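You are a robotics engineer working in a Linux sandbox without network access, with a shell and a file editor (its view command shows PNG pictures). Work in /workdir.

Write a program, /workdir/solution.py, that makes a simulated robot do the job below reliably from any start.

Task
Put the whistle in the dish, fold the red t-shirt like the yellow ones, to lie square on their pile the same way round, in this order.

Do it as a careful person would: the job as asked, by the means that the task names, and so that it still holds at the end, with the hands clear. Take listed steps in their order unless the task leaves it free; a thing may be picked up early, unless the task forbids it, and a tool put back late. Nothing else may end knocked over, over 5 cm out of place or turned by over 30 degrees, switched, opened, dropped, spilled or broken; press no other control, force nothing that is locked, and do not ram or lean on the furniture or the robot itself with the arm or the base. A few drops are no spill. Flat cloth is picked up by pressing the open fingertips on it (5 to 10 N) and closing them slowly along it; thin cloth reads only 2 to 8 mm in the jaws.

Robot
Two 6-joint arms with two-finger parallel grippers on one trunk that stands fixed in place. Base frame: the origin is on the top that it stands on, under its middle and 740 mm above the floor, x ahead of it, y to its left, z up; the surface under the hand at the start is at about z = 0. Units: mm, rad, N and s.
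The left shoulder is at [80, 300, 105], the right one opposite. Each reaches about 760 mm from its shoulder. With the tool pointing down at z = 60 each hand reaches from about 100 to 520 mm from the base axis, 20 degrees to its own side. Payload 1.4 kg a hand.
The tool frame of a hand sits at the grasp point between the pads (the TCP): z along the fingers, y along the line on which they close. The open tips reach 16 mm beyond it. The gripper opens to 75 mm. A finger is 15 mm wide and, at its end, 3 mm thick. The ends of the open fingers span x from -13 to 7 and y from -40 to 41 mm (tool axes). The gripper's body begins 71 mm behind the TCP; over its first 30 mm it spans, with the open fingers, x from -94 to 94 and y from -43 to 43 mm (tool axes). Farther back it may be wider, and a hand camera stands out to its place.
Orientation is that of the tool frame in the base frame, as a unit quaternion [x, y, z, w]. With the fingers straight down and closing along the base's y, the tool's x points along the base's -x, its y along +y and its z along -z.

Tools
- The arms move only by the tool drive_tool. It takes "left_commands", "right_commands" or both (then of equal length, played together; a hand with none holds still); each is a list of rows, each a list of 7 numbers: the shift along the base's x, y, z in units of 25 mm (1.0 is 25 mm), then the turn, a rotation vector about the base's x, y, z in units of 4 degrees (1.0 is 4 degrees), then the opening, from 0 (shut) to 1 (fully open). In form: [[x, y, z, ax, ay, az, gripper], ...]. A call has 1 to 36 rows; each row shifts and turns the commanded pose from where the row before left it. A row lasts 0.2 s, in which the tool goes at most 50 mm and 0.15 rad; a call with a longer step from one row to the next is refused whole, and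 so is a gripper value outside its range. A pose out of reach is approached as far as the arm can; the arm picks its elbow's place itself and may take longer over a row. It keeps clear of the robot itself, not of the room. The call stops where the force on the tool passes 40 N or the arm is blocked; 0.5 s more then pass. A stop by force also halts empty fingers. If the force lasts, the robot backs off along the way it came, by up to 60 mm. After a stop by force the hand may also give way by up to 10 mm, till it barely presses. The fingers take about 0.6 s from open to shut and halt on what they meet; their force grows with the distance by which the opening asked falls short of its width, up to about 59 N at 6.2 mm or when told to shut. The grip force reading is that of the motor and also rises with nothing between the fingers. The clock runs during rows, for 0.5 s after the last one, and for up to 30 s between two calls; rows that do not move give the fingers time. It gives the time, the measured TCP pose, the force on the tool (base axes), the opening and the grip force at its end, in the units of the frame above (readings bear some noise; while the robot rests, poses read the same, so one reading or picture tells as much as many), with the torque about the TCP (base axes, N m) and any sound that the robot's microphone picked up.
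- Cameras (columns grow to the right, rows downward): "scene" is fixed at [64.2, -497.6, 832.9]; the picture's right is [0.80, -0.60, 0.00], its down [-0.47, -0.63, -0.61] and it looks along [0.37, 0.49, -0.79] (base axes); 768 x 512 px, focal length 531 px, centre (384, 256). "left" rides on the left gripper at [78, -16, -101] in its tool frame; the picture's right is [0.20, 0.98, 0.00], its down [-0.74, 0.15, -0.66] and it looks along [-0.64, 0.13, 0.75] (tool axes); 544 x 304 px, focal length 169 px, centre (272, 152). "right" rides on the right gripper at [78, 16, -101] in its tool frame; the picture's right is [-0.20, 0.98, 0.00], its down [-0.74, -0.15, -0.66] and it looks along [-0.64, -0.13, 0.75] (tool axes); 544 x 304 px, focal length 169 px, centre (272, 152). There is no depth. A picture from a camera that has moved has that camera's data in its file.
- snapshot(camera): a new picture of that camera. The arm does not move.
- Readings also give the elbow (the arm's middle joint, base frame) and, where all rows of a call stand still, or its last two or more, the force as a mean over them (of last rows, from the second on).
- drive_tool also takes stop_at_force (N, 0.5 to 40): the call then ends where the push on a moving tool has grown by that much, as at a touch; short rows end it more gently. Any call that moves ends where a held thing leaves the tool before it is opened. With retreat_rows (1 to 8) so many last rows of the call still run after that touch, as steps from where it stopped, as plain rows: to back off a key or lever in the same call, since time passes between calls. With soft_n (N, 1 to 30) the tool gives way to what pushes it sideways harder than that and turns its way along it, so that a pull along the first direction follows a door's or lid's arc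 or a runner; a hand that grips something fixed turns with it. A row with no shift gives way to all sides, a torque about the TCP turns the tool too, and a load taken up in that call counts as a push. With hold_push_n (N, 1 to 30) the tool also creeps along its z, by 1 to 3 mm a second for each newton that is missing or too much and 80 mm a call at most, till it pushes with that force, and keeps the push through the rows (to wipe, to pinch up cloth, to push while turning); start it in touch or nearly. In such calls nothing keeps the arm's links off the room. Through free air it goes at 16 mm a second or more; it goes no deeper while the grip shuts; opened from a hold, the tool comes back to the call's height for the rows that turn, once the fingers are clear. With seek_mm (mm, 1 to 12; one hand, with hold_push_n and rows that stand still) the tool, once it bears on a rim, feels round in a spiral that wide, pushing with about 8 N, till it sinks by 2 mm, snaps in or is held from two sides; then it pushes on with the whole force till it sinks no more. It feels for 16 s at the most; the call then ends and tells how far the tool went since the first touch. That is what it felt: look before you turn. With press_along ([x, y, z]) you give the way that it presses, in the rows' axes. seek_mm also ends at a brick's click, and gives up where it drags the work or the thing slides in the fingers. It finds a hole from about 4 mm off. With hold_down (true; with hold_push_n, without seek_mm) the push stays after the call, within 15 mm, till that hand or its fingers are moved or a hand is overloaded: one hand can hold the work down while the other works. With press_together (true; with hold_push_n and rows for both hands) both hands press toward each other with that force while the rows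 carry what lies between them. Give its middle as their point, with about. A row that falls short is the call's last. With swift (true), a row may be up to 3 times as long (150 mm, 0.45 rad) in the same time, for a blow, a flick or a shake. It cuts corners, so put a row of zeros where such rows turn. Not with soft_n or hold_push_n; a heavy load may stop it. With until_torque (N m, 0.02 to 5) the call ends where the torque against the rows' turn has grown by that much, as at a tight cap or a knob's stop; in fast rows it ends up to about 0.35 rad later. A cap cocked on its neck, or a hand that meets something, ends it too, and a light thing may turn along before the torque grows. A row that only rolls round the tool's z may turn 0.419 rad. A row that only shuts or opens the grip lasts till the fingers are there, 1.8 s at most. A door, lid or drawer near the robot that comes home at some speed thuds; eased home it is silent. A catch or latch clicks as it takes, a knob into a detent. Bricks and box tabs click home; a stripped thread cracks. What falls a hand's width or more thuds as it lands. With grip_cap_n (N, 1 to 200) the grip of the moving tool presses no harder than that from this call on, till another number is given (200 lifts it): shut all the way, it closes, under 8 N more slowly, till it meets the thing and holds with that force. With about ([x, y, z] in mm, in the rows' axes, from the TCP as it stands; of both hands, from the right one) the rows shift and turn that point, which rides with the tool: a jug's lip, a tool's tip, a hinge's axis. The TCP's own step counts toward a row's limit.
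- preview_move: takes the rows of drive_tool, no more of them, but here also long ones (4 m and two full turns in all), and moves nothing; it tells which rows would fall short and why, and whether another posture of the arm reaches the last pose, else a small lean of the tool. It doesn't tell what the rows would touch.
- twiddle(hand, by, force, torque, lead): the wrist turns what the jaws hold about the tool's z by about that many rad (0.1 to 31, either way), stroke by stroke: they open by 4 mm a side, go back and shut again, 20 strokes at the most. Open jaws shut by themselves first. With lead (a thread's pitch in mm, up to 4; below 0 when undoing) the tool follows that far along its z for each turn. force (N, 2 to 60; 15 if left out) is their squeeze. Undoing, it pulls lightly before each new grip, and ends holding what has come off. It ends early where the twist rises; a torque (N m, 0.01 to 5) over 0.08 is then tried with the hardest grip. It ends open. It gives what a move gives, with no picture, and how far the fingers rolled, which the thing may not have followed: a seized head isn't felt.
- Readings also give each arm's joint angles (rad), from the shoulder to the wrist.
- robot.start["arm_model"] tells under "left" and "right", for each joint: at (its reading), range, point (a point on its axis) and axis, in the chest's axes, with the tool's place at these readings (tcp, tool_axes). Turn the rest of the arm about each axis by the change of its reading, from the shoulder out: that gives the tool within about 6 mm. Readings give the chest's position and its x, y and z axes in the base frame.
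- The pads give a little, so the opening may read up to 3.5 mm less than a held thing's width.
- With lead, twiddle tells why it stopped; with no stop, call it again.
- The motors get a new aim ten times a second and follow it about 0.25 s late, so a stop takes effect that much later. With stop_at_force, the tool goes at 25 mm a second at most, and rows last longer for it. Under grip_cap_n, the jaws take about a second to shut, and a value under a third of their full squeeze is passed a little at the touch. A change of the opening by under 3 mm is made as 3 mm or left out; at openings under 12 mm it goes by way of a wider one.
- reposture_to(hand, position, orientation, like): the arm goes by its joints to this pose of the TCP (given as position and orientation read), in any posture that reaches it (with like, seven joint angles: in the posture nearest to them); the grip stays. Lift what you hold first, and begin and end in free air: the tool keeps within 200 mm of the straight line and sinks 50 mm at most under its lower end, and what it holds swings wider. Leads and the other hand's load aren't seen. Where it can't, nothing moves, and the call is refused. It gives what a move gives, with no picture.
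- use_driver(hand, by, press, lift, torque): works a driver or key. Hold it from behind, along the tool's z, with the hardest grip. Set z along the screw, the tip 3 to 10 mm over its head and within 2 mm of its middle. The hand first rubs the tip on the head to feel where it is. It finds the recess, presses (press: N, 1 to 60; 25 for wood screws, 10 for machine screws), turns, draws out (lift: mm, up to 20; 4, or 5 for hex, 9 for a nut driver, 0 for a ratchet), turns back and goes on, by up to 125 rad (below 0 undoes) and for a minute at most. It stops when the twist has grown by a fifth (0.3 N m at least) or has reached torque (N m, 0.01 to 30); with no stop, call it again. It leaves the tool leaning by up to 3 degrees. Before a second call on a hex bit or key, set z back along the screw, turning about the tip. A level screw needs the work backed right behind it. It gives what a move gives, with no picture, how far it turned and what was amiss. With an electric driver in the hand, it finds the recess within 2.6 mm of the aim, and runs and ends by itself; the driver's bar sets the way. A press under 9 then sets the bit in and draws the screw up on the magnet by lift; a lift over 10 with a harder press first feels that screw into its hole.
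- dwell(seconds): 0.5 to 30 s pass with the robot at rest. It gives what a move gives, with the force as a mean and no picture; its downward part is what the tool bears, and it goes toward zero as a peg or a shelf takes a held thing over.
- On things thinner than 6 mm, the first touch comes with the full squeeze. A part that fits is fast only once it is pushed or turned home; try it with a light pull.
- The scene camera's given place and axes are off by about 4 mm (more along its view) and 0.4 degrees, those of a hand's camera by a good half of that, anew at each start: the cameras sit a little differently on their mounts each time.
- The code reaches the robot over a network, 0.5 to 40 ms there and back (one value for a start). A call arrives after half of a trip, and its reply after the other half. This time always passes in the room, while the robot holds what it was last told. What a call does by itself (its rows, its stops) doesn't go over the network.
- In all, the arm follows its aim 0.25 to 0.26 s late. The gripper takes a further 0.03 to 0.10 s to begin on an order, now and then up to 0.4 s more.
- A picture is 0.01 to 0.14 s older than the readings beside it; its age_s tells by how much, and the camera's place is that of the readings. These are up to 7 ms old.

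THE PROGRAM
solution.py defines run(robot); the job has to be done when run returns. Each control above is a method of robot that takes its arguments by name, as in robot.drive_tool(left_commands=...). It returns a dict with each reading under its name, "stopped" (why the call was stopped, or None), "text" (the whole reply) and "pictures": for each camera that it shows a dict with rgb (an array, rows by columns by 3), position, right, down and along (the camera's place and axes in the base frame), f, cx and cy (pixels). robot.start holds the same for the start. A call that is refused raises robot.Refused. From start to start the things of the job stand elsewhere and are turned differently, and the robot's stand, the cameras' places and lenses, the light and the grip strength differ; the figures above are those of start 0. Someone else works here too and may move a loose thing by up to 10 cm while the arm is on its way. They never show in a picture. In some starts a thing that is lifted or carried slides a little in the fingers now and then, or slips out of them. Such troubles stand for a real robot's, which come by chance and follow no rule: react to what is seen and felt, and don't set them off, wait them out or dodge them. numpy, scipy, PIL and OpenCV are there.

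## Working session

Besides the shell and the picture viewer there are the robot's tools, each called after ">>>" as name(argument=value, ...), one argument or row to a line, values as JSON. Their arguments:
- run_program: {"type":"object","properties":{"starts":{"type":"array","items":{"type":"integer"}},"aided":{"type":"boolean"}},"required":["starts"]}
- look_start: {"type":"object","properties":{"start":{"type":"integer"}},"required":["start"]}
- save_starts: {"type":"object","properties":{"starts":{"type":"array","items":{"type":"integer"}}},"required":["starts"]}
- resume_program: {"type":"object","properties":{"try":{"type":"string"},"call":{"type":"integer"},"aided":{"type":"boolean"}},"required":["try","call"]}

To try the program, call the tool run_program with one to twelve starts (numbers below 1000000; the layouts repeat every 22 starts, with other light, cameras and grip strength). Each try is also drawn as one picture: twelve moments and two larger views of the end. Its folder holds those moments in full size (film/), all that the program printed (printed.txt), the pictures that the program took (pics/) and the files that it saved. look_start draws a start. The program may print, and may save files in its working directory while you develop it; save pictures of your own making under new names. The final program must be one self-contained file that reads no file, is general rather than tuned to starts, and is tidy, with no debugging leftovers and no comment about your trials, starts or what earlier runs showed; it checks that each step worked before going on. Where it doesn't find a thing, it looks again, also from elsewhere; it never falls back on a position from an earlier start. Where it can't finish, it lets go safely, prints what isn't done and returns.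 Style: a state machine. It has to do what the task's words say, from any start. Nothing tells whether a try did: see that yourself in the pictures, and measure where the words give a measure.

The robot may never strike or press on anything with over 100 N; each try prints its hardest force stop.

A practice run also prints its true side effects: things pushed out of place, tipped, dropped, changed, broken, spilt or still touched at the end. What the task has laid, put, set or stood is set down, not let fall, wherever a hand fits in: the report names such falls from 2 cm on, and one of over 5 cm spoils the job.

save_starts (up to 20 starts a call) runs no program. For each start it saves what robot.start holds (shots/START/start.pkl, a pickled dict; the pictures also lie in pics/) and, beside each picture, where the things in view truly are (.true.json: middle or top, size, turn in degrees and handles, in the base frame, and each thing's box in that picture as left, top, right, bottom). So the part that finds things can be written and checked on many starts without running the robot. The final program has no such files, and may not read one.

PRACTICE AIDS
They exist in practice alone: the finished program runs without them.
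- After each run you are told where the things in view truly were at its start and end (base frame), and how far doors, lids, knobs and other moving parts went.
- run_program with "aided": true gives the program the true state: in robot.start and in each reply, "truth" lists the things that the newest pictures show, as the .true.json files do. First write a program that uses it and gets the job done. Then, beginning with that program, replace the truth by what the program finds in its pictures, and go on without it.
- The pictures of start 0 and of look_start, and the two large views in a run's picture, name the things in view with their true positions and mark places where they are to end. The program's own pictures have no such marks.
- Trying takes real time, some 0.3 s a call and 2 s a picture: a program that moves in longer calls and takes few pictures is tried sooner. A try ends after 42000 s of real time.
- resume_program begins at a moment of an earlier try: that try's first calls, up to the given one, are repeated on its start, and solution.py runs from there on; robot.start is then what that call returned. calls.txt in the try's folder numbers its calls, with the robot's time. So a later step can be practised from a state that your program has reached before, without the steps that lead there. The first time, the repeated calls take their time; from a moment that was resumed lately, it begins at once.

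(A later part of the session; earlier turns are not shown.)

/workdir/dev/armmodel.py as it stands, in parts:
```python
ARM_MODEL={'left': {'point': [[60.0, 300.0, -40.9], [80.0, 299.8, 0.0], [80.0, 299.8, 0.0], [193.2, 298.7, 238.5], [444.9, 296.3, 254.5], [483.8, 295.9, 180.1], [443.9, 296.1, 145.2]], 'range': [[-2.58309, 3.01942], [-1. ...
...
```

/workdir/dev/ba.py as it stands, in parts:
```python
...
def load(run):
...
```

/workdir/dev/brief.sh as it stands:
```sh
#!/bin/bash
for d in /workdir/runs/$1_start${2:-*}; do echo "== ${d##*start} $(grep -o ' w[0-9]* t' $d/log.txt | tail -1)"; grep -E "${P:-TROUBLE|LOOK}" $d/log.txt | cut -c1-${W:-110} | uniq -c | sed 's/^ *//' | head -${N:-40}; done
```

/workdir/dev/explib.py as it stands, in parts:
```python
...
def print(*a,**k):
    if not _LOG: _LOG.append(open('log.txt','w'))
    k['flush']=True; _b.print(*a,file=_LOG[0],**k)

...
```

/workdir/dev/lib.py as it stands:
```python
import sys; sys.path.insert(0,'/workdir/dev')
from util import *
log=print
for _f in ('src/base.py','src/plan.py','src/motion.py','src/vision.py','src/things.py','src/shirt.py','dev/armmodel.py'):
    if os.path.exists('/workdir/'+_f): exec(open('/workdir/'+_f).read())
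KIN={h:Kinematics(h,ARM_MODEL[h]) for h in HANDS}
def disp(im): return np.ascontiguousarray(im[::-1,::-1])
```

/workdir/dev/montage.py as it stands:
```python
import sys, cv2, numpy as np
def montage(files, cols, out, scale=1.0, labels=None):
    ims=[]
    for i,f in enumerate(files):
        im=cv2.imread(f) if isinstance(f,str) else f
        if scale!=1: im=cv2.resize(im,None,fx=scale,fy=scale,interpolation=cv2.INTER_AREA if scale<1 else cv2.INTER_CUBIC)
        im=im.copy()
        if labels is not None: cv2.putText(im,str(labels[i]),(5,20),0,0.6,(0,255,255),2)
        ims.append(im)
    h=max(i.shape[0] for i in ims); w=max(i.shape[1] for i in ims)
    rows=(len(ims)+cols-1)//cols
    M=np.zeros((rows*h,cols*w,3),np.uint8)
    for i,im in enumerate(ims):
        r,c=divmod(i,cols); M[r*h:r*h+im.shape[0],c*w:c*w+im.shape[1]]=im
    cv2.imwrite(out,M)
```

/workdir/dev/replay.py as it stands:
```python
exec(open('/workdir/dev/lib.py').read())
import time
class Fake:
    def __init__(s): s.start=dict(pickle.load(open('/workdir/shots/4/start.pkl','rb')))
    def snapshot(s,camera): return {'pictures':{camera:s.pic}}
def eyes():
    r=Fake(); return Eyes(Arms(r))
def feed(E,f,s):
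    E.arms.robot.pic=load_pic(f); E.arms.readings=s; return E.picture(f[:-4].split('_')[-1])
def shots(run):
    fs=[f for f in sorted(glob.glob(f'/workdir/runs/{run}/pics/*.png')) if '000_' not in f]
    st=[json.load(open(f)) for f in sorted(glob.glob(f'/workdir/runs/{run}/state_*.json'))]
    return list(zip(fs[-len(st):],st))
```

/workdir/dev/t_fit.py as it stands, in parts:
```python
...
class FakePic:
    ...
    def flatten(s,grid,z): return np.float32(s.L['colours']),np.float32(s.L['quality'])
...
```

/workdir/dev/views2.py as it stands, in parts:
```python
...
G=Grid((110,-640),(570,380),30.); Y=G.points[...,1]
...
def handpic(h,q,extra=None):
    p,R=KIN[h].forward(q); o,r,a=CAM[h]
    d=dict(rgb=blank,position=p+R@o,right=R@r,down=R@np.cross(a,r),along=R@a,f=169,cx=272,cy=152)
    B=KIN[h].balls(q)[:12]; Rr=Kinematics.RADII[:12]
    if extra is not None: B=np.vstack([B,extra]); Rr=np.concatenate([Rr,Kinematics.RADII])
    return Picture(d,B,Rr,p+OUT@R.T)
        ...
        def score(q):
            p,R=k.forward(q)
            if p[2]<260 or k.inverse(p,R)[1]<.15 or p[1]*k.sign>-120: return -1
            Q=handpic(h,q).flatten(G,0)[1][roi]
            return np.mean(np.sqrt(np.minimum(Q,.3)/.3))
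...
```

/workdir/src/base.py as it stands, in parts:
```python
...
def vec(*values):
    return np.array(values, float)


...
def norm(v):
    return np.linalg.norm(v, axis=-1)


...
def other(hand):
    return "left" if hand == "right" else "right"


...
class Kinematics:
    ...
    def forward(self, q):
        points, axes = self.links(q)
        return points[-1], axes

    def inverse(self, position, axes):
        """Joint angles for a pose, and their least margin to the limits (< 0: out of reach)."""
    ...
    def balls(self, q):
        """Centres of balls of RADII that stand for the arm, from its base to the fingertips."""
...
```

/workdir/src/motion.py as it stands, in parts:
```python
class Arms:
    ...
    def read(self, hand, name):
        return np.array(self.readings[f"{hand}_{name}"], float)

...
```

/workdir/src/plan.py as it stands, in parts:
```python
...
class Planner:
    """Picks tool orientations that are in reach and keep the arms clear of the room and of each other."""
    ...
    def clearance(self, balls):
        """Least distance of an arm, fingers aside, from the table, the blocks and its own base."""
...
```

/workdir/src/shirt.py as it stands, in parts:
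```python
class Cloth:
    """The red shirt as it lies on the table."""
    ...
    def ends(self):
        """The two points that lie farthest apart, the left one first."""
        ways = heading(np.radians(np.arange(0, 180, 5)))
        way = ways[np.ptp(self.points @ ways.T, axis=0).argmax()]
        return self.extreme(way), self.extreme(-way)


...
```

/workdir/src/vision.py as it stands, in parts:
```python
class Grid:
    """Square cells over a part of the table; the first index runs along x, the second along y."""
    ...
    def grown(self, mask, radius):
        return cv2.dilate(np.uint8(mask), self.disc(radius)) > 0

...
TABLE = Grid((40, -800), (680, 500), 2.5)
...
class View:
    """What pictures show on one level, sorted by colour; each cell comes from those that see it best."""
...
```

View /workdir/start0/pics/000_scene.png

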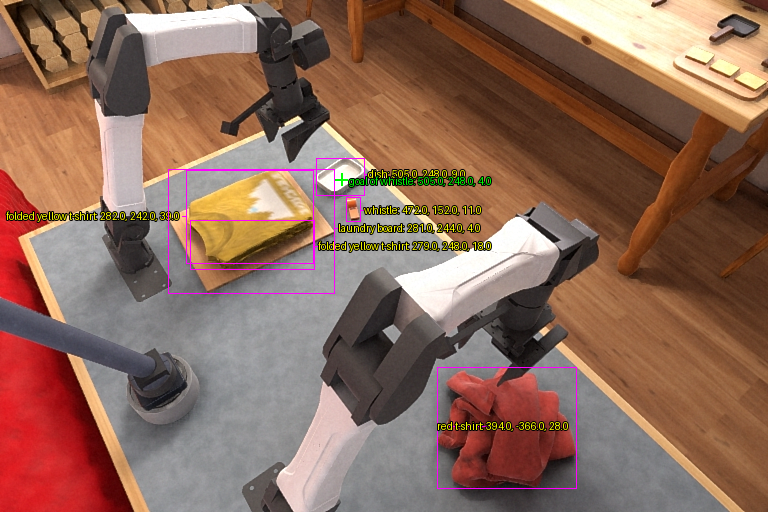

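```bash
cd /workdir && COLS=5 SC=1 python3 dev/looks.py 039 71 72 && cp dev/m0.png dev/m1.png; cat dev/draw.py dev/util.py; P='LOOK|TROUBLE|strip|half' dev/brief.sh 039 72
```

```text
def px(p): return np.int32(np.round(np.stack([TABLE.points.shape[1]-1-(p[...,1]-TABLE.low[1])/TABLE.cell,TABLE.points.shape[0]-1-(p[...,0]-TABLE.low[0])/TABLE.cell],-1)))
def paint(pics,z=6):
    C,Q=(np.array(a) for a in zip(*(p.flatten(TABLE,z) for p in pics))); W=Q[...,None]**3
    c=(C*W).sum(0)/(W.sum(0)+1e-12); im=np.clip(np.exp(c)*125-8,0,255)*(Q.max(0)>0)[...,None]
    return disp(np.uint8(im)[...,::-1])
def draw_fit(im,F):
    for p,m in zip(px(F.place(F.OUTLINE)),F.matched): cv2.circle(im,p.tolist(),1,(0,255,0) if m>.5 else (255,128,0),-1)
    return im
def crop(im,y0=-660,y1=180): 
    return im[24:240,int((500-y1)/2.5):int((500-y0)/2.5)]
import pickle, json, numpy as np, cv2, sys, glob, os
sys.path.insert(0,'/workdir/dev')
from montage import montage
def load_pic(path):
    c=json.load(open(path[:-4]+'.json'))
    c={k:(np.array(v) if isinstance(v,list) else v) for k,v in c.items()}
    c['rgb']=cv2.imread(path)[:,:,::-1].copy()
    return c
def project(c,P):
    d=np.asarray(P,float)-c['position']
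    z=d@c['along']
    return np.stack([c['cx']+c['f']*(d@c['right'])/z, c['cy']+c['f']*(d@c['down'])/z],-1), z
def top(c,z=0,x0=-100,x1=700,y0=-900,y1=550,res=2.0,grid=True):
    xs=np.arange(x1,x0,-res); ys=np.arange(y1,y0,-res)
    X,Y=np.meshgrid(xs,ys,indexing='ij')
    uv,d=project(c,np.stack([X,Y,np.full_like(X,z)],-1))
    uv[d<=1]=-10
    im=cv2.remap(c['rgb'][:,:,::-1],(uv[...,0]-.5).astype('f4'),(uv[...,1]-.5).astype('f4'),cv2.INTER_CUBIC)
    im=np.ascontiguousarray(im)
    if grid:
        for x in range(int(np.ceil(x0/100))*100,int(x1),100):
            for y in range(int(np.ceil(y0/100))*100,int(y1),100):
                p=(int((y1-y)/res),int((x1-x)/res)); cv2.drawMarker(im,p,(0,255,0),cv2.MARKER_CROSS,5,1)
            cv2.putText(im,str(x),(0,int((x1-x)/res)),0,0.35,(0,255,255),1)
        for y in range(int(np.ceil(y0/100))*100,int(y1),100):
            cv2.putText(im,str(y),(int((y1-y)/res)-10,10),0,0.35,(0,255,255),1)
    return im
== 72  w1320 t
1 LOOK 1 call 31 [] hem right -0.67 area 28050 print 0 hidden 0.00 trust [1,1,1]
1 LOOK 2 call 43 [drag] hem right -0.47 area 43388 print 0 hidden 0.00 trust [1,1,1]
1 LOOK 3 call 55 [drag] hem right -0.23 area 62281 print 638 hidden 0.00 trust [1,1,1]
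1 LOOK 4 call 72 [ends] by sleeves 0.90 area 119575 print 7388 hidden 0.06 trust [1,1,1]
1 LOOK 5 call 86 [diagonal] hem right 0.88 area 97494 print 0 hidden 0.00 trust [1,1,1]
1 LOOK 6 call 101 [side] sideways 0.76 area 108938 print 2994 hidden 0.00 trust [1,1,1]
1 LOOK 7 call 114 [first side] sideways 0.89 area 118962 print 0 hidden 0.00 trust [1,1,1]
1 half 102 270 118962
1 LOOK 8 call 126 [second side] sideways 0.09 area 77262 print 0 hidden 0.00 trust [1,1,1]
1 strip <231,-232 -87d 442x189> 0.92
1 LOOK 9 call 151 [stack] hem right 0.00 area 46300 print 7762 hidden 0.00 trust [1,1,1]
```

View /workdir/dev/m1.png

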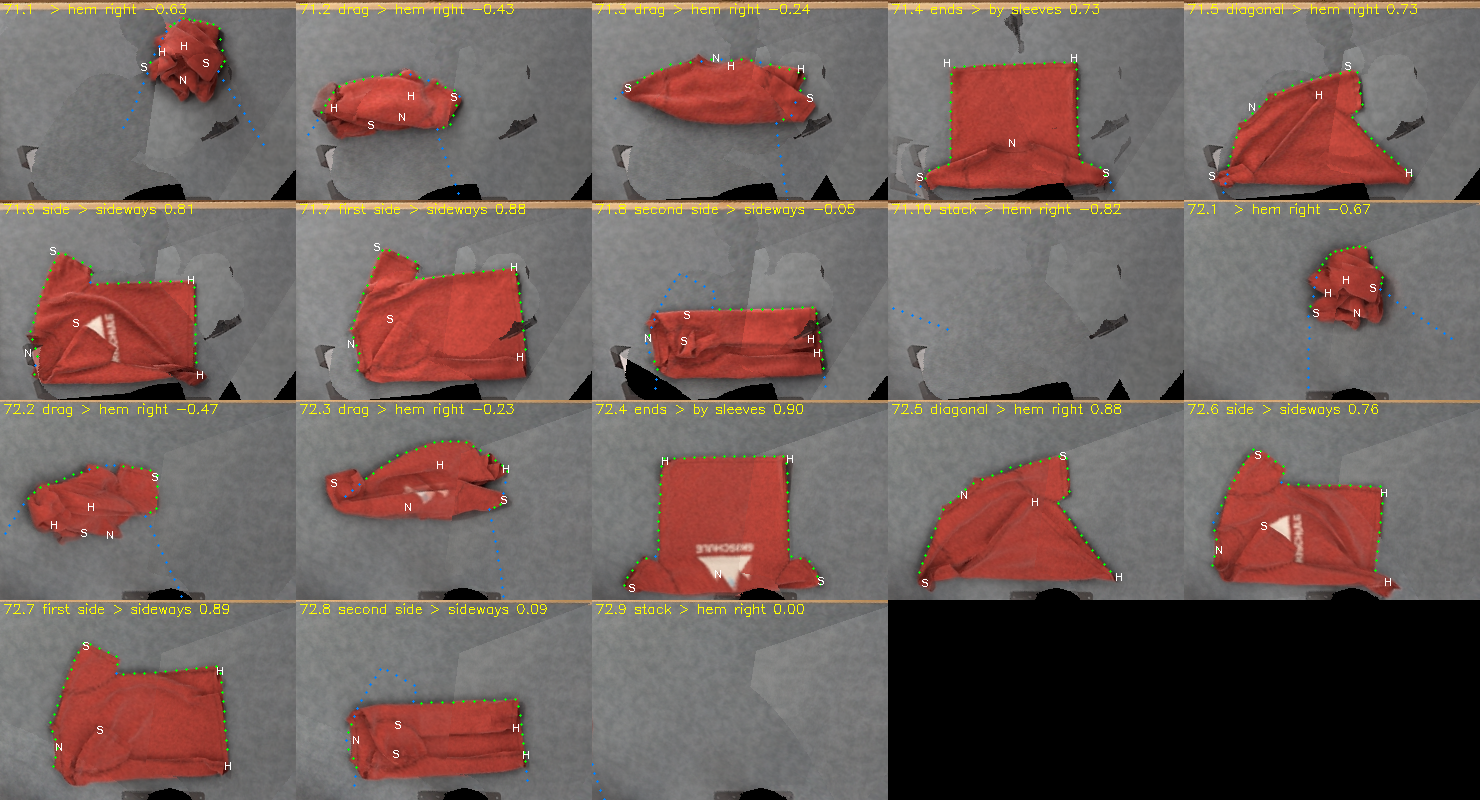

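```bash
cd /workdir && cat dev/views2.py; python3 - <<'E'
import pickle,json,numpy as np
for s in range(22):
    T=json.load(open(f'/workdir/shots/{s}/pics/000_scene.true.json'))['things']; c=json.load(open(f'/workdir/shots/{s}/pics/000_scene.json'))
    g=lambda n:[t for t in T if t['name']==n]
    f=lambda t:[round(v) for v in (t.get('middle') or t.get('top') or t.get('position'))[:2]]
    print(s,'cam',np.round(c['position']).astype(int),'w',[f(t) for t in g('whistle')],'d',[f(t) for t in g('dish')],'p',[(f(t),t.get('turn') or t.get('turn_deg')) for t in g('folded yellow t-shirt')][-1:],'r',[f(t) for t in g('red t-shirt')])
print(T)
E
```

```text
exec(open('/workdir/dev/replay.py').read())
sys.path.insert(0,'/workdir/dev')
CAM={'left':(vec(78,-16,-100.3),vec(.203,.979,0),vec(-.643,.133,.754)),'right':(vec(77.7,14.8,-100.5),vec(-.203,.979,0),vec(-.643,-.133,.754))}
G=Grid((110,-640),(570,380),30.); Y=G.points[...,1]
blank=np.zeros((304,544,3),np.float32)
OUT=np.array([(x,s*y,z) for s in (-1,1) for x,y,z in ((5,3,12),(-14,3,16),(-2,22,-62),(-80,30,-55),(-10,62,-75),(-10,55,-105),(-80,55,-130))])
def handpic(h,q,extra=None):
    p,R=KIN[h].forward(q); o,r,a=CAM[h]
    d=dict(rgb=blank,position=p+R@o,right=R@r,down=R@np.cross(a,r),along=R@a,f=169,cx=272,cy=152)
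    B=KIN[h].balls(q)[:12]; Rr=Kinematics.RADII[:12]
    if extra is not None: B=np.vstack([B,extra]); Rr=np.concatenate([Rr,Kinematics.RADII])
    return Picture(d,B,Rr,p+OUT@R.T)
SC=[pickle.load(open(f'/workdir/shots/{i}/start.pkl','rb'))['pictures']['scene'] for i in range(22)]
def scene_q(i,qs):
    B=np.vstack([KIN[h].balls(q) for h,q in qs.items()]+[Eyes.POLE]); R=np.concatenate([Kinematics.RADII]*len(qs)+[Eyes.POLE_RADII])
    return Picture(SC[i],B,R).flatten(G,0)[1]
if __name__=='__main__':
    rng=np.random.default_rng(0)
    for h in HANDS:
        k=KIN[h]; roi=(Y>-300) if h=='left' else (Y<-120)
        def score(q):
            p,R=k.forward(q)
            if p[2]<260 or k.inverse(p,R)[1]<.15 or p[1]*k.sign>-120: return -1
            Q=handpic(h,q).flatten(G,0)[1][roi]
            return np.mean(np.sqrt(np.minimum(Q,.3)/.3))
        res=[]
        for i in range(9000):
            q=rng.uniform(k.low+.16,k.high-.16); q[0]=rng.uniform(-1.5,1.5); q[1]=rng.uniform(-.9,.7); q[2]=rng.uniform(k.low[2]+.16,2)
            res.append((score(q),q))
        res.sort(key=lambda x:-x[0])
        for s,q in res[:10]:
            for it in range(250):
                q2=q+rng.normal(0,.08,6); s2=score(q2)
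                if s2>s: s,q=s2,q2
            p,R=k.forward(q)
            occ=np.mean([(scene_q(i,{h:q})[Y<100]>0).mean() for i in range(22)])
            print(h,round(s,2),q.round(2).tolist(),p.round(),R[:,2].round(1),'scene',round(occ,2),flush=True)Traceback (most recent call last):
  File "<stdin>", line 6, in <module>
  File "<stdin>", line 5, in <lambda>
TypeError: 'NoneType' object is not subscriptable
```

```bash
cd /workdir && python3 - <<'E'
import pickle,json,numpy as np
print(open('/workdir/shots/0/pics/000_scene.true.json').read().replace('\n','').replace('  ','')[:1800])
for s in range(22):
    T=json.load(open(f'/workdir/shots/{s}/pics/000_scene.true.json'))['things']; c=json.load(open(f'/workdir/shots/{s}/pics/000_scene.json'))
    g=lambda n:[t for t in T if t['name']==n]
    f=lambda t:[round(v) for v in t[[k for k in t if k in('centre','center','middle','top','position','at')][0]][:2]]
    print(s,'cam',np.round(c['position']).astype(int),'w',[f(t) for t in g('whistle')],'d',[f(t) for t in g('dish')],'p',[(f(t),[t[k] for k in t if 'turn' in k or 'yaw' in k]) for t in g('folded yellow t-shirt')][-1:],'r',[f(t) for t in g('red t-shirt')])
E
```

```text
{"time_s": 0.0, "things": [{"name": "whistle", "centre": [472.0, 152.0, 11.0], "size": [51.0, 18.0, 22.0], "yaw": 66.0, "tilt": 0, "foot_top_z": [0.0, 22.0], "box": [346, 197, 360, 221]}, {"name": "dish", "top": [505.0, 248.0, 4.0], "size": [88.0, 58.0], "yaw": -170.0}, {"name": "red t-shirt", "centre": [394.0, -366.0, 28.0], "corners": [[282.0, -382.0, 2.0], [452.0, -463.0, 11.0], [487.0, -339.0, 33.0], [372.0, -258.0, 9.0]], "top_z": 85.0, "own_corners": [[420.0, -312.0, 36.0], [419.0, -369.0, 1.0], [364.0, -412.0, 1.0], [396.0, -258.0, 15.0]], "lies_open": 0.2, "neck": [337.0, -343.0, 2.0], "box": [437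, 367, 576, 488]}, {"name": "folded yellow t-shirt", "centre": [282.0, 242.0, 39.0], "size": [189.0, 229.0, 21.0], "yaw": 86.0, "tilt": 0, "foot_top_z": [29.0, 50.0], "box": [186, 170, 313, 263]}, {"name": "folded yellow t-shirt", "centre": [279.0, 248.0, 18.0], "size": [189.0, 229.0, 21.0], "yaw": 86.0, "tilt": 0, "foot_top_z": [6.0, 30.0], "box": [190, 220, 314, 269]}, {"name": "dish", "centre": [505.0, 248.0, 9.0], "size": [100.0, 70.0, 18.0], "yaw": -170.0, "tilt": 0, "foot_top_z": [0.0, 18.0], "box": [316, 158, 364, 195]}, {"name": "laundry board", "centre": [281.0, 244.0, 4.0], "size": [220.0, 270.0, 8.0], "yaw": 86.0, "tilt": 0, "foot_top_z": [0.0, 8.0], "box": [168, 169, 334, 293]}]}
0 cam [  64 -498  833] w [[472, 152]] d [[505, 248], [505, 248]] p [([279, 248], [86.0])] r [[394, -366]]
1 cam [ 151 -497  899] w [[507, 156]] d [[514, 308], [514, 308]] p [([278, 230], [84.0])] r [[316, -334]]
2 cam [-345 -732  825] w [[513, 158]] d [[521, 288], [521, 288]] p [([290, 271], [82.0])] r [[371, -285]]
3 cam [-270 -307  822] w [[435, 11]] d [[466, 142], [466, 142]] p [([256, 123], [91.0])] r [[318, -468]]
4 cam [1330 -184  887] w [[488, 130]] d [[506, 265], [506, 265]] p [([285, 209], [90.0])] r [[401, -391]]
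5 cam [ 240 -474  888] w [[491, 132]] d [[517, 302], [517, 302]] p [([288, 264], [89.0])] r [[437, -344]]
6 cam [ 251 -474  880] w [[499, 132]] d [[516, 255], [516, 255]] p [([282, 256], [92.0])] r [[355, -298]]
7 cam [  16 -533  784] w [[497, 100]] d [[506, 302], [506, 302]] p [([290, 230], [88.0])] r [[384, -338]]
8 cam [ 735 -667 1130] w [[510, 130]] d [[491, 267], [491, 267]] p [([280, 204], [79.0])] r [[363, -368]]
9 cam [ 948 -704  953] w [[445, 59]] d [[462, 223], [462, 223]] p [([253, 117], [83.0])] r [[304, -411]]
10 cam [ 129 -684  976] w [[526, 52]] d [[504, 218], [504, 218]] p [([276, 122], [99.0])] r [[339, -436]]
11 cam [ 718 -652  639] w [[512, 131]] d [[513, 259], [513, 259]] p [([299, 213], [100.0])] r [[372, -365]]
12 cam [  41 -500  786] w [[523, 129]] d [[512, 253], [512, 253]] p [([283, 209], [95.0])] r [[373, -298]]
13 cam [-204 -492  627] w [[522, 154]] d [[533, 294], [533, 294]] p [([303, 185], [94.0])] r [[383, -329]]
14 cam [ 208 -605  782] w [[481, 145]] d [[509, 265], [509, 265]] p [([289, 214], [86.0])] r [[352, -320]]
15 cam [-356 -728  853] w [[513, 160]] d [[523, 291], [523, 291]] p [([283, 191], [82.0])] r [[409, -349]]
16 cam [ -62 -661  958] w [[514, 116]] d [[521, 293], [521, 293]] p [([293, 247], [88.0])] r [[303, -384]]
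17 cam [ 123 -477  878] w [[532, 151]] d [[520, 258], [520, 258]] p [([297, 219], [81.0])] r [[416, -367]]
18 cam [ 316 -550  833] w [[518, 153]] d [[495, 270], [495, 270]] p [([299, 261], [90.0])] r [[360, -314]]
19 cam [ 350 -539  889] w [[505, 189]] d [[514, 327], [514, 327]] p [([298, 238], [86.0])] r [[407, -368]]
20 cam [1016  133  713] w [[525, 163]] d [[531, 320], [531, 320]] p [([306, 273], [88.0])] r [[366, -228]]
21 cam [670 682 609] w [[483, 165]] d [[510, 302], [510, 302]] p [([286, 284], [91.0])] r [[359, -272]]
```

```bash
cd /workdir && cat > dev/views3.py <<'E'
src=open('/workdir/dev/views2.py').read().split("if __name__")[0].replace("G=Grid((110,-640),(570,380),30.)","G=Grid((100,-620),(600,430),20.)")
exec(src)
Xg=G.points[...,0]
PL=Planner(ARM_MODEL)
def Q(h,q,qo=None,z=0): 
    p=handpic(h,q,None if qo is None else KIN[other(h)].balls(qo)); return p.flatten(G,z)[1]
def ok(h,q):
    p,R=KIN[h].forward(q); b=KIN[h].balls(q)
    return p[2]>250 and KIN[h].inverse(p,R)[1]>.17 and PL.clearance(b)>35 and p[1]*KIN[h].sign<-90 and np.abs(KIN[h].inverse(p,R)[0]-q).max()<.01 and abs(q[5])<1.8
val=lambda q,w,cap=.3:(np.sqrt(np.minimum(q,cap)/cap)*w+.6*(q>0)*w).sum()/w.sum()/1.6
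rng=np.random.default_rng(int(sys.argv[2]) if len(sys.argv)>2 else 0)
def rand(h):
    k=KIN[h]
    while True:
        q=rng.uniform(k.low+.17,k.high-.17); q[0]=rng.uniform(-1.6,1.6); q[1]=rng.uniform(-.9,.7); q[2]=rng.uniform(k.low[2]+.17,2)
        if ok(h,q): return q
def best(h,score,n=1200,top=5,its=250):
    res=sorted(((score(q),q) for q in (rand(h) for _ in range(n))),key=lambda x:-x[0]); out=[]
    for s,q in res[:top]:
        for it in range(its):
            q2=q+rng.normal(0,.07,6)
            if ok(h,q2):
                s2=score(q2)
                if s2>s: s,q=s2,q2
        p,R=KIN[h].forward(q); print(h,round(s,3),q.round(2).tolist(),p.round(),R[:,2].round(1),flush=True); out.append((s,q))
    return max(out,key=lambda x:x[0])[1]
L0={"left": vec(0.19, 0.05, 0.91, 1.38, 0.93, -1.7), "right": vec(-1.25, -0.16, 1.25, 1.38, -0.39, 1.66)}
WS=((Xg<540)&(Y<100)&(norm(G.points-vec(60,-300,0))>62))*np.where((Xg<200)&(Y>-520),3,1.)
WT=((Xg>140)&(Y>-60))*np.where(Xg>400,3,1.)
if __name__=='__main__':
    if sys.argv[1]=='things':
        q=best('left',lambda q:val(Q('left',q,None,15),WT,.45))
    else:
        base=np.maximum(Q('left',L0['left'],L0['right']),Q('right',L0['right'],L0['left'])); print('now',val(base,WS),((base>0)*WS).sum()/WS.sum())
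        print('\n'.join(''.join(' .:o#'[min(int(np.ceil(v/.08)),4)] for v in row[::-1]) for row in base[::-1]))
        qr=best('right',lambda q:val(np.maximum(Q('left',L0['left'],q),Q('right',q,L0['left'])),WS))
        ql=best('left',lambda q:val(np.maximum(Q('left',q,qr),Q('right',qr,q)),WS))
        base=np.maximum(Q('left',ql,qr),Q('right',qr,ql))
        print('\n'.join(''.join(' .:o#'[min(int(np.ceil(v/.08)),4)] for v in row[::-1]) for row in base[::-1]))
E
(time python3 dev/views3.py things > /tmp/v1.txt 2>&1 &) ; time python3 dev/views3.py shirt; cat /tmp/v1.txt
```

```text
now 0.9173317414577631 0.9972067039106145
                oooooooooo:::::::::::::::.......... o
               oooooooooooo:::::::::::::::.......oooo
               oooooooooooo:::::::::::::::....ooooooo
              #ooooooooooooo::::::::::::::.#####ooooo
             ###oooooooooooo::::::::::::###########oo
             #####ooooooooooo::::::::oo##############
            #######oooooooooo::::::oo################
            ########oooooooooo:::::o#################
           #########oooooooooo:::::##################
          ###########ooooooooo:::::##################
         ############ooooooooo::::###################
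         ############oooooooooo:::###################
        #############oooooooooo:::###################
       ###############ooooooooo:::###################
       ##############oooooooooo:::###################
      ###############oooooooooo:::###################
     ################oooooooooo:::###################
    #################ooooooooo:::####################
  ##################oooooooooo:::####################
   #################oooooooooo:::####################
   ################ooooooooooo:::o###################
    ##############ooooooooooo::::o###################
      ###########oooooooooooo::::::::################
          ######oooooooooooo::::::::::############## 
            ##oooooooooooooo::::::     ############  
right 0.917 [-1.04, -0.36, 1.45, 1.27, -0.21, 1.77] [ 268. -505.  365.] [ 0.5 -0.5 -0.7]
right 0.912 [-1.37, -0.15, 1.38, 1.32, -0.59, 1.46] [ 245. -559.  346.] [ 0.6 -0.3 -0.7]
right 0.91 [-1.34, -0.3, 1.51, 1.15, -0.49, 1.71] [ 243. -560.  364.] [ 0.6 -0.5 -0.6]
right 0.869 [-1.66, -0.33, 2.02, 1.34, -1.17, 0.35] [ 204. -471.  256.] [ 0.9 -0.1 -0.4]
right 0.91 [-1.12, -0.35, 1.49, 1.29, -0.51, 1.52] [ 279. -475.  360.] [ 0.7 -0.3 -0.7]
left 0.932 [-0.54, -0.62, 1.59, 0.99, 0.42, -1.77] [203.  91. 438.] [ 0.5 -0.8 -0.3]
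left 0.889 [-0.91, -0.55, 1.61, 1.35, 0.63, -0.36] [ 76.  99. 325.] [-0.1 -0.8 -0.6]
left 0.908 [-0.81, -0.18, 1.56, 1.11, -0.08, 1.26] [330.  96. 275.] [ 0.5 -0.4 -0.8]
left 0.885 [-1.14, -0.59, 1.53, 1.29, 0.34, -0.67] [ 65.  93. 351.] [ 0.  -0.8 -0.6]
left 0.905 [-1.03, -0.37, 1.66, 1.14, -0.31, 1.07] [275. 112. 295.] [ 0.6 -0.4 -0.7]
                      :::::::::::::::..............oo
                     :::::::::::::::::..........ooooo
                    :::::::::::::::::::.......ooooooo
                   :::::::::::::::::::::...#####ooooo
                  o::::::::::::::::::::::#########ooo
                 oooooo:::::::::::::::##############o
                ooooooooo:::::::::::#################
               oooooooooooo::::::::##################
              oooooooooooooo:::::::##################
             oooooooooooooooo::::::##################
            oooooooooooooooooo:::::##################
           oooooooooooooooooooo:::###################
          oo#######ooooooooooooo::###################
         #############ooooooooooo:###################
        ###############oooooooooo:###################
       #################oooooooooo###################
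   ooo###################ooooooooo###################
    o#####################oooooooo###################
      #####################oooooo####################
        ###################oooooo####################
         ##################oooooo####################
           #################ooooo####################
            ################oooooo#o:############### 
              ##############oooooooo  #############  
               #############oooooo     ###########   
left 0.788 [0.74, 0.04, 1.28, 1.27, 0.83, -1.55] [409. 413. 357.] [ 0.8 -0.3 -0.6]
left 0.804 [0.77, -0.18, 1.3, 1.36, 0.77, -1.62] [356. 381. 399.] [ 0.8 -0.2 -0.6]
left 0.79 [0.04, -0.5, 1.32, 1.28, 0.23, -1.75] [294. 229. 441.] [ 0.9 -0.2 -0.5]
left 0.794 [0.75, -0.14, 1.3, 1.31, 0.63, -1.8] [374. 410. 382.] [ 0.8 -0.1 -0.6]
left 0.768 [-0.67, -0.53, 1.43, 1.21, -0.29, -1.79] [265. 146. 413.] [ 0.8 -0.3 -0.5]
real	0m2.996s
user	0m2.681s
sys	0m0.093s

real	0m8.223s
user	0m7.863s
sys	0m0.112s
```

```bash
cd /workdir && cat > dev/views4.py <<'E'
exec(open('/workdir/dev/views3.py').read().split("if __name__")[0])
_hp=handpic
def handpic(h,q,extra=None):
    p=_hp(h,q,extra); p.clear[:14]=0; p.clear[-14:]=0; p.clear[:,:22]=0; p.clear[:,-22:]=0; return p
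show=lambda b:print('\n'.join(''.join(' .:o#'[min(int(np.ceil(v/.1)),4)] for v in row[::-1])+'|' for row in b[::-1]))
ql=best('left',lambda q:val(Q('left',q,None,15),WT*np.where((Xg>420)&(Xg<570)&(Y>-20)&(Y<370),2,1),.45),3000,8,400); show(Q('left',ql,None,15))
WN=((Xg<400)&(Y<100)&(Y>-560)&(norm(G.points-vec(60,-300,0))>62))*np.where((Xg<200),6,1.)
base=np.maximum(Q('left',L0['left'],L0['right']),Q('right',L0['right'],L0['left'])); show(base)
qr=best('right',lambda q:val(np.maximum(base,Q('right',q,ql)),WN)+.3*val(Q('right',q,ql),WN),3000,8,400); show(Q('right',qr,ql))
E
time python3 dev/views4.py x 1
```

```text
Traceback (most recent call last):
  File "/workdir/dev/views4.py", line 1, in <module>
    exec(open('/workdir/dev/views3.py').read().split("if __name__")[0])
    ~~~~^^^^^^^^^^^^^^^^^^^^^^^^^^^^^^^^^^^^^^^^^^^^^^^^^^^^^^^^^^^^^^^
  File "<string>", line 1
    src=open('/workdir/dev/views2.py').read().split("
                                                    ^
SyntaxError: unterminated string literal (detected at line 1)

real	0m0.062s
user	0m0.041s
sys	0m0.007s
```

```bash
cd /workdir && sed -i '1s/.*/exec(open("\/workdir\/dev\/views3.py").read().rsplit("if __name__",1)[0])/' dev/views4.py && time python3 dev/views4.py x 1
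```

```text
left 0.746 [-0.46, -0.74, 1.57, 1.18, -0.12, -1.79] [236. 186. 414.] [ 0.9 -0.3 -0.4]
left 0.751 [0.28, 0.06, 1.08, 1.34, 0.88, -1.06] [401. 240. 391.] [ 0.6 -0.6 -0.5]
left 0.737 [-0.04, -0.18, 1.1, 1.33, -0.15, 1.65] [377. 355. 418.] [ 0.8  0.1 -0.6]
left 0.736 [-1.23, -0.35, 1.94, 1.36, -0.91, 1.79] [280. 153. 270.] [ 0.8  0.2 -0.6]
left 0.782 [0.56, 0.08, 1.06, 1.34, 0.69, -1.65] [429. 367. 391.] [ 0.7 -0.3 -0.6]
left 0.71 [-0.13, 0.0, 1.15, 1.36, -0.29, 1.27] [408. 342. 336.] [ 0.6  0.2 -0.8]
left 0.766 [0.89, -0.11, 1.66, 1.18, 0.76, -1.78] [367. 447. 284.] [ 0.7 -0.2 -0.7]
left 0.779 [0.23, 0.11, 1.0, 1.26, 0.52, -1.65] [459. 270. 391.] [ 0.7 -0.3 -0.6]
  ooooooooooooooo:::::                               |
 ooooooooooooooooo:::::                              |
 ooooooooooooooooo:::::                              |
 o#####oooooooooooo::::                              |
 ########oooooooooo:::::                             |
 #########oooooooooo::::                             |
 ##########ooooooooo:::::                            |
 ##########ooooooooo:::::                            |
 ###########ooooooooo::::                            |
 ###########ooooooooo:::::                           |
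############ooooooooo:::::                           |
############ooooooooo::::                            |
############ooooooooo::                              |
############oooooooo::                               |
###########ooooooooo:                                |
###########ooooooooo                                 |
##########ooooooooo                                  |
o#######ooooooooo                                    |
oooooooooooooooo                                     |
ooooooooooooooo                                      |
oooooooooooooo                                       |
ooooooooo                                            |
ooooo                                                |
oo                                                   |
                                                     |
                ooo::::::::::::::::::...........     |
               ooooo:::::::::::::::::..........      |
               oooooo::::::::::::::::..........    oo|
              oooooooo::::::::::::::::.........oooooo|
             oooooooooo:::::::::::::::......ooooooooo|
             ooooooooooo:::::::::::::::..oooooooooooo|
            oooooooooooo::::::::::::::ooooooooooooooo|
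            ooooooooooooo:::::::::::ooooooooooooooooo|
           oooooooooooooo:::::::::::ooooooo#####ooooo|
          ooooooooooooooo:::::::::::ooooo#########ooo|
         ooooooooooooooooo:::::::::ooooo############o|
         ooooooooooooooooo:::::::::oooo#############o|
        oooooooooooooooooo:::::::::oooo##############|
       ooooooooooooooooooo:::::::::ooo###############|
       ooooooooooooooooooo:::::::::ooo###############|
      oooooooooooooooooooo:::::::::ooo###############|
     ooooooooooooooooooooo:::::::::ooo###############|
    oooooooooooooooooooooo:::::::::ooo###############|
    ooooooooooooooooooooo:::::::::oooo###############|
    ooooooooooooooooooooo:::::::::oooo###############|
     oooooooooooooooooooo:::::::::ooooo##############|
      oooooooooooooooooo::::::::::oooooo############o|
      ooooooooooooooooo::::::::::::::oooo##########oo|
          ooooooooooooo:::::::::::::: oooo#######ooo |
            oooooooooo:::::            oooooooooooo  |
right 1.169 [-0.17, -0.77, 1.96, 1.23, -0.61, 1.6] [ 245. -199.  304.] [ 0.6  0.5 -0.6]
right 1.206 [-0.12, -0.12, 1.48, 1.36, -0.73, 1.36] [ 351. -192.  321.] [ 0.4  0.6 -0.7]
right 1.208 [-0.13, -0.16, 1.49, 1.32, -0.68, 1.43] [ 356. -200.  325.] [ 0.5  0.6 -0.7]
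right 1.169 [0.87, -0.54, 1.5, 1.34, -0.03, 1.68] [173. -91. 366.] [ 0.5  0.6 -0.7]
right 1.179 [0.16, -0.34, 1.86, 1.02, -0.59, 1.55] [ 314. -129.  270.] [ 0.4  0.6 -0.7]
right 1.102 [0.68, -0.86, 2.02, 1.22, -0.57, 0.53] [  93. -132.  258.] [ 0.1  0.8 -0.6]
right 1.084 [1.2, -0.67, 1.71, 1.31, -0.41, 1.2] [ 26. -99. 330.] [-0.1  0.8 -0.6]
right 1.082 [0.06, -0.19, 1.58, 1.35, 0.33, -1.74] [ 358. -376.  270.] [ 0.4 -0.3 -0.9]
              :::::::::oooooooo                      |
              ::::::::oooooooo                       |
               :::::oooooooooo                       |
               ::::oooooooooo                        |
               :::oooooooooooo                       |
               :::ooooooooooo#                       |
               ::ooooooooo#####                      |
               ::oooooooo#######                     |
               :oooooooo#########                    |
                ooooooo###########                   |
                ooooooo############                  |
                oooooo#############                  |
                oooooo##############                 |
                oooooo###############                |
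                oooooo################               |
                oooooo#################              |
                 ooooo##################             |
                 ooooo##################             |
                 oooooo#################o            |
                 oooooo################ooo           |
                 ooooooo##############ooooo          |
                 oooooooo############oooooooo        |
                 ooooooooo##########oooooooo         |
                  ooooooooooo#####oooooooooo         |
                  oooooooooooooooo                   |
real	0m14.638s
user	0m14.463s
sys	0m0.123s
```

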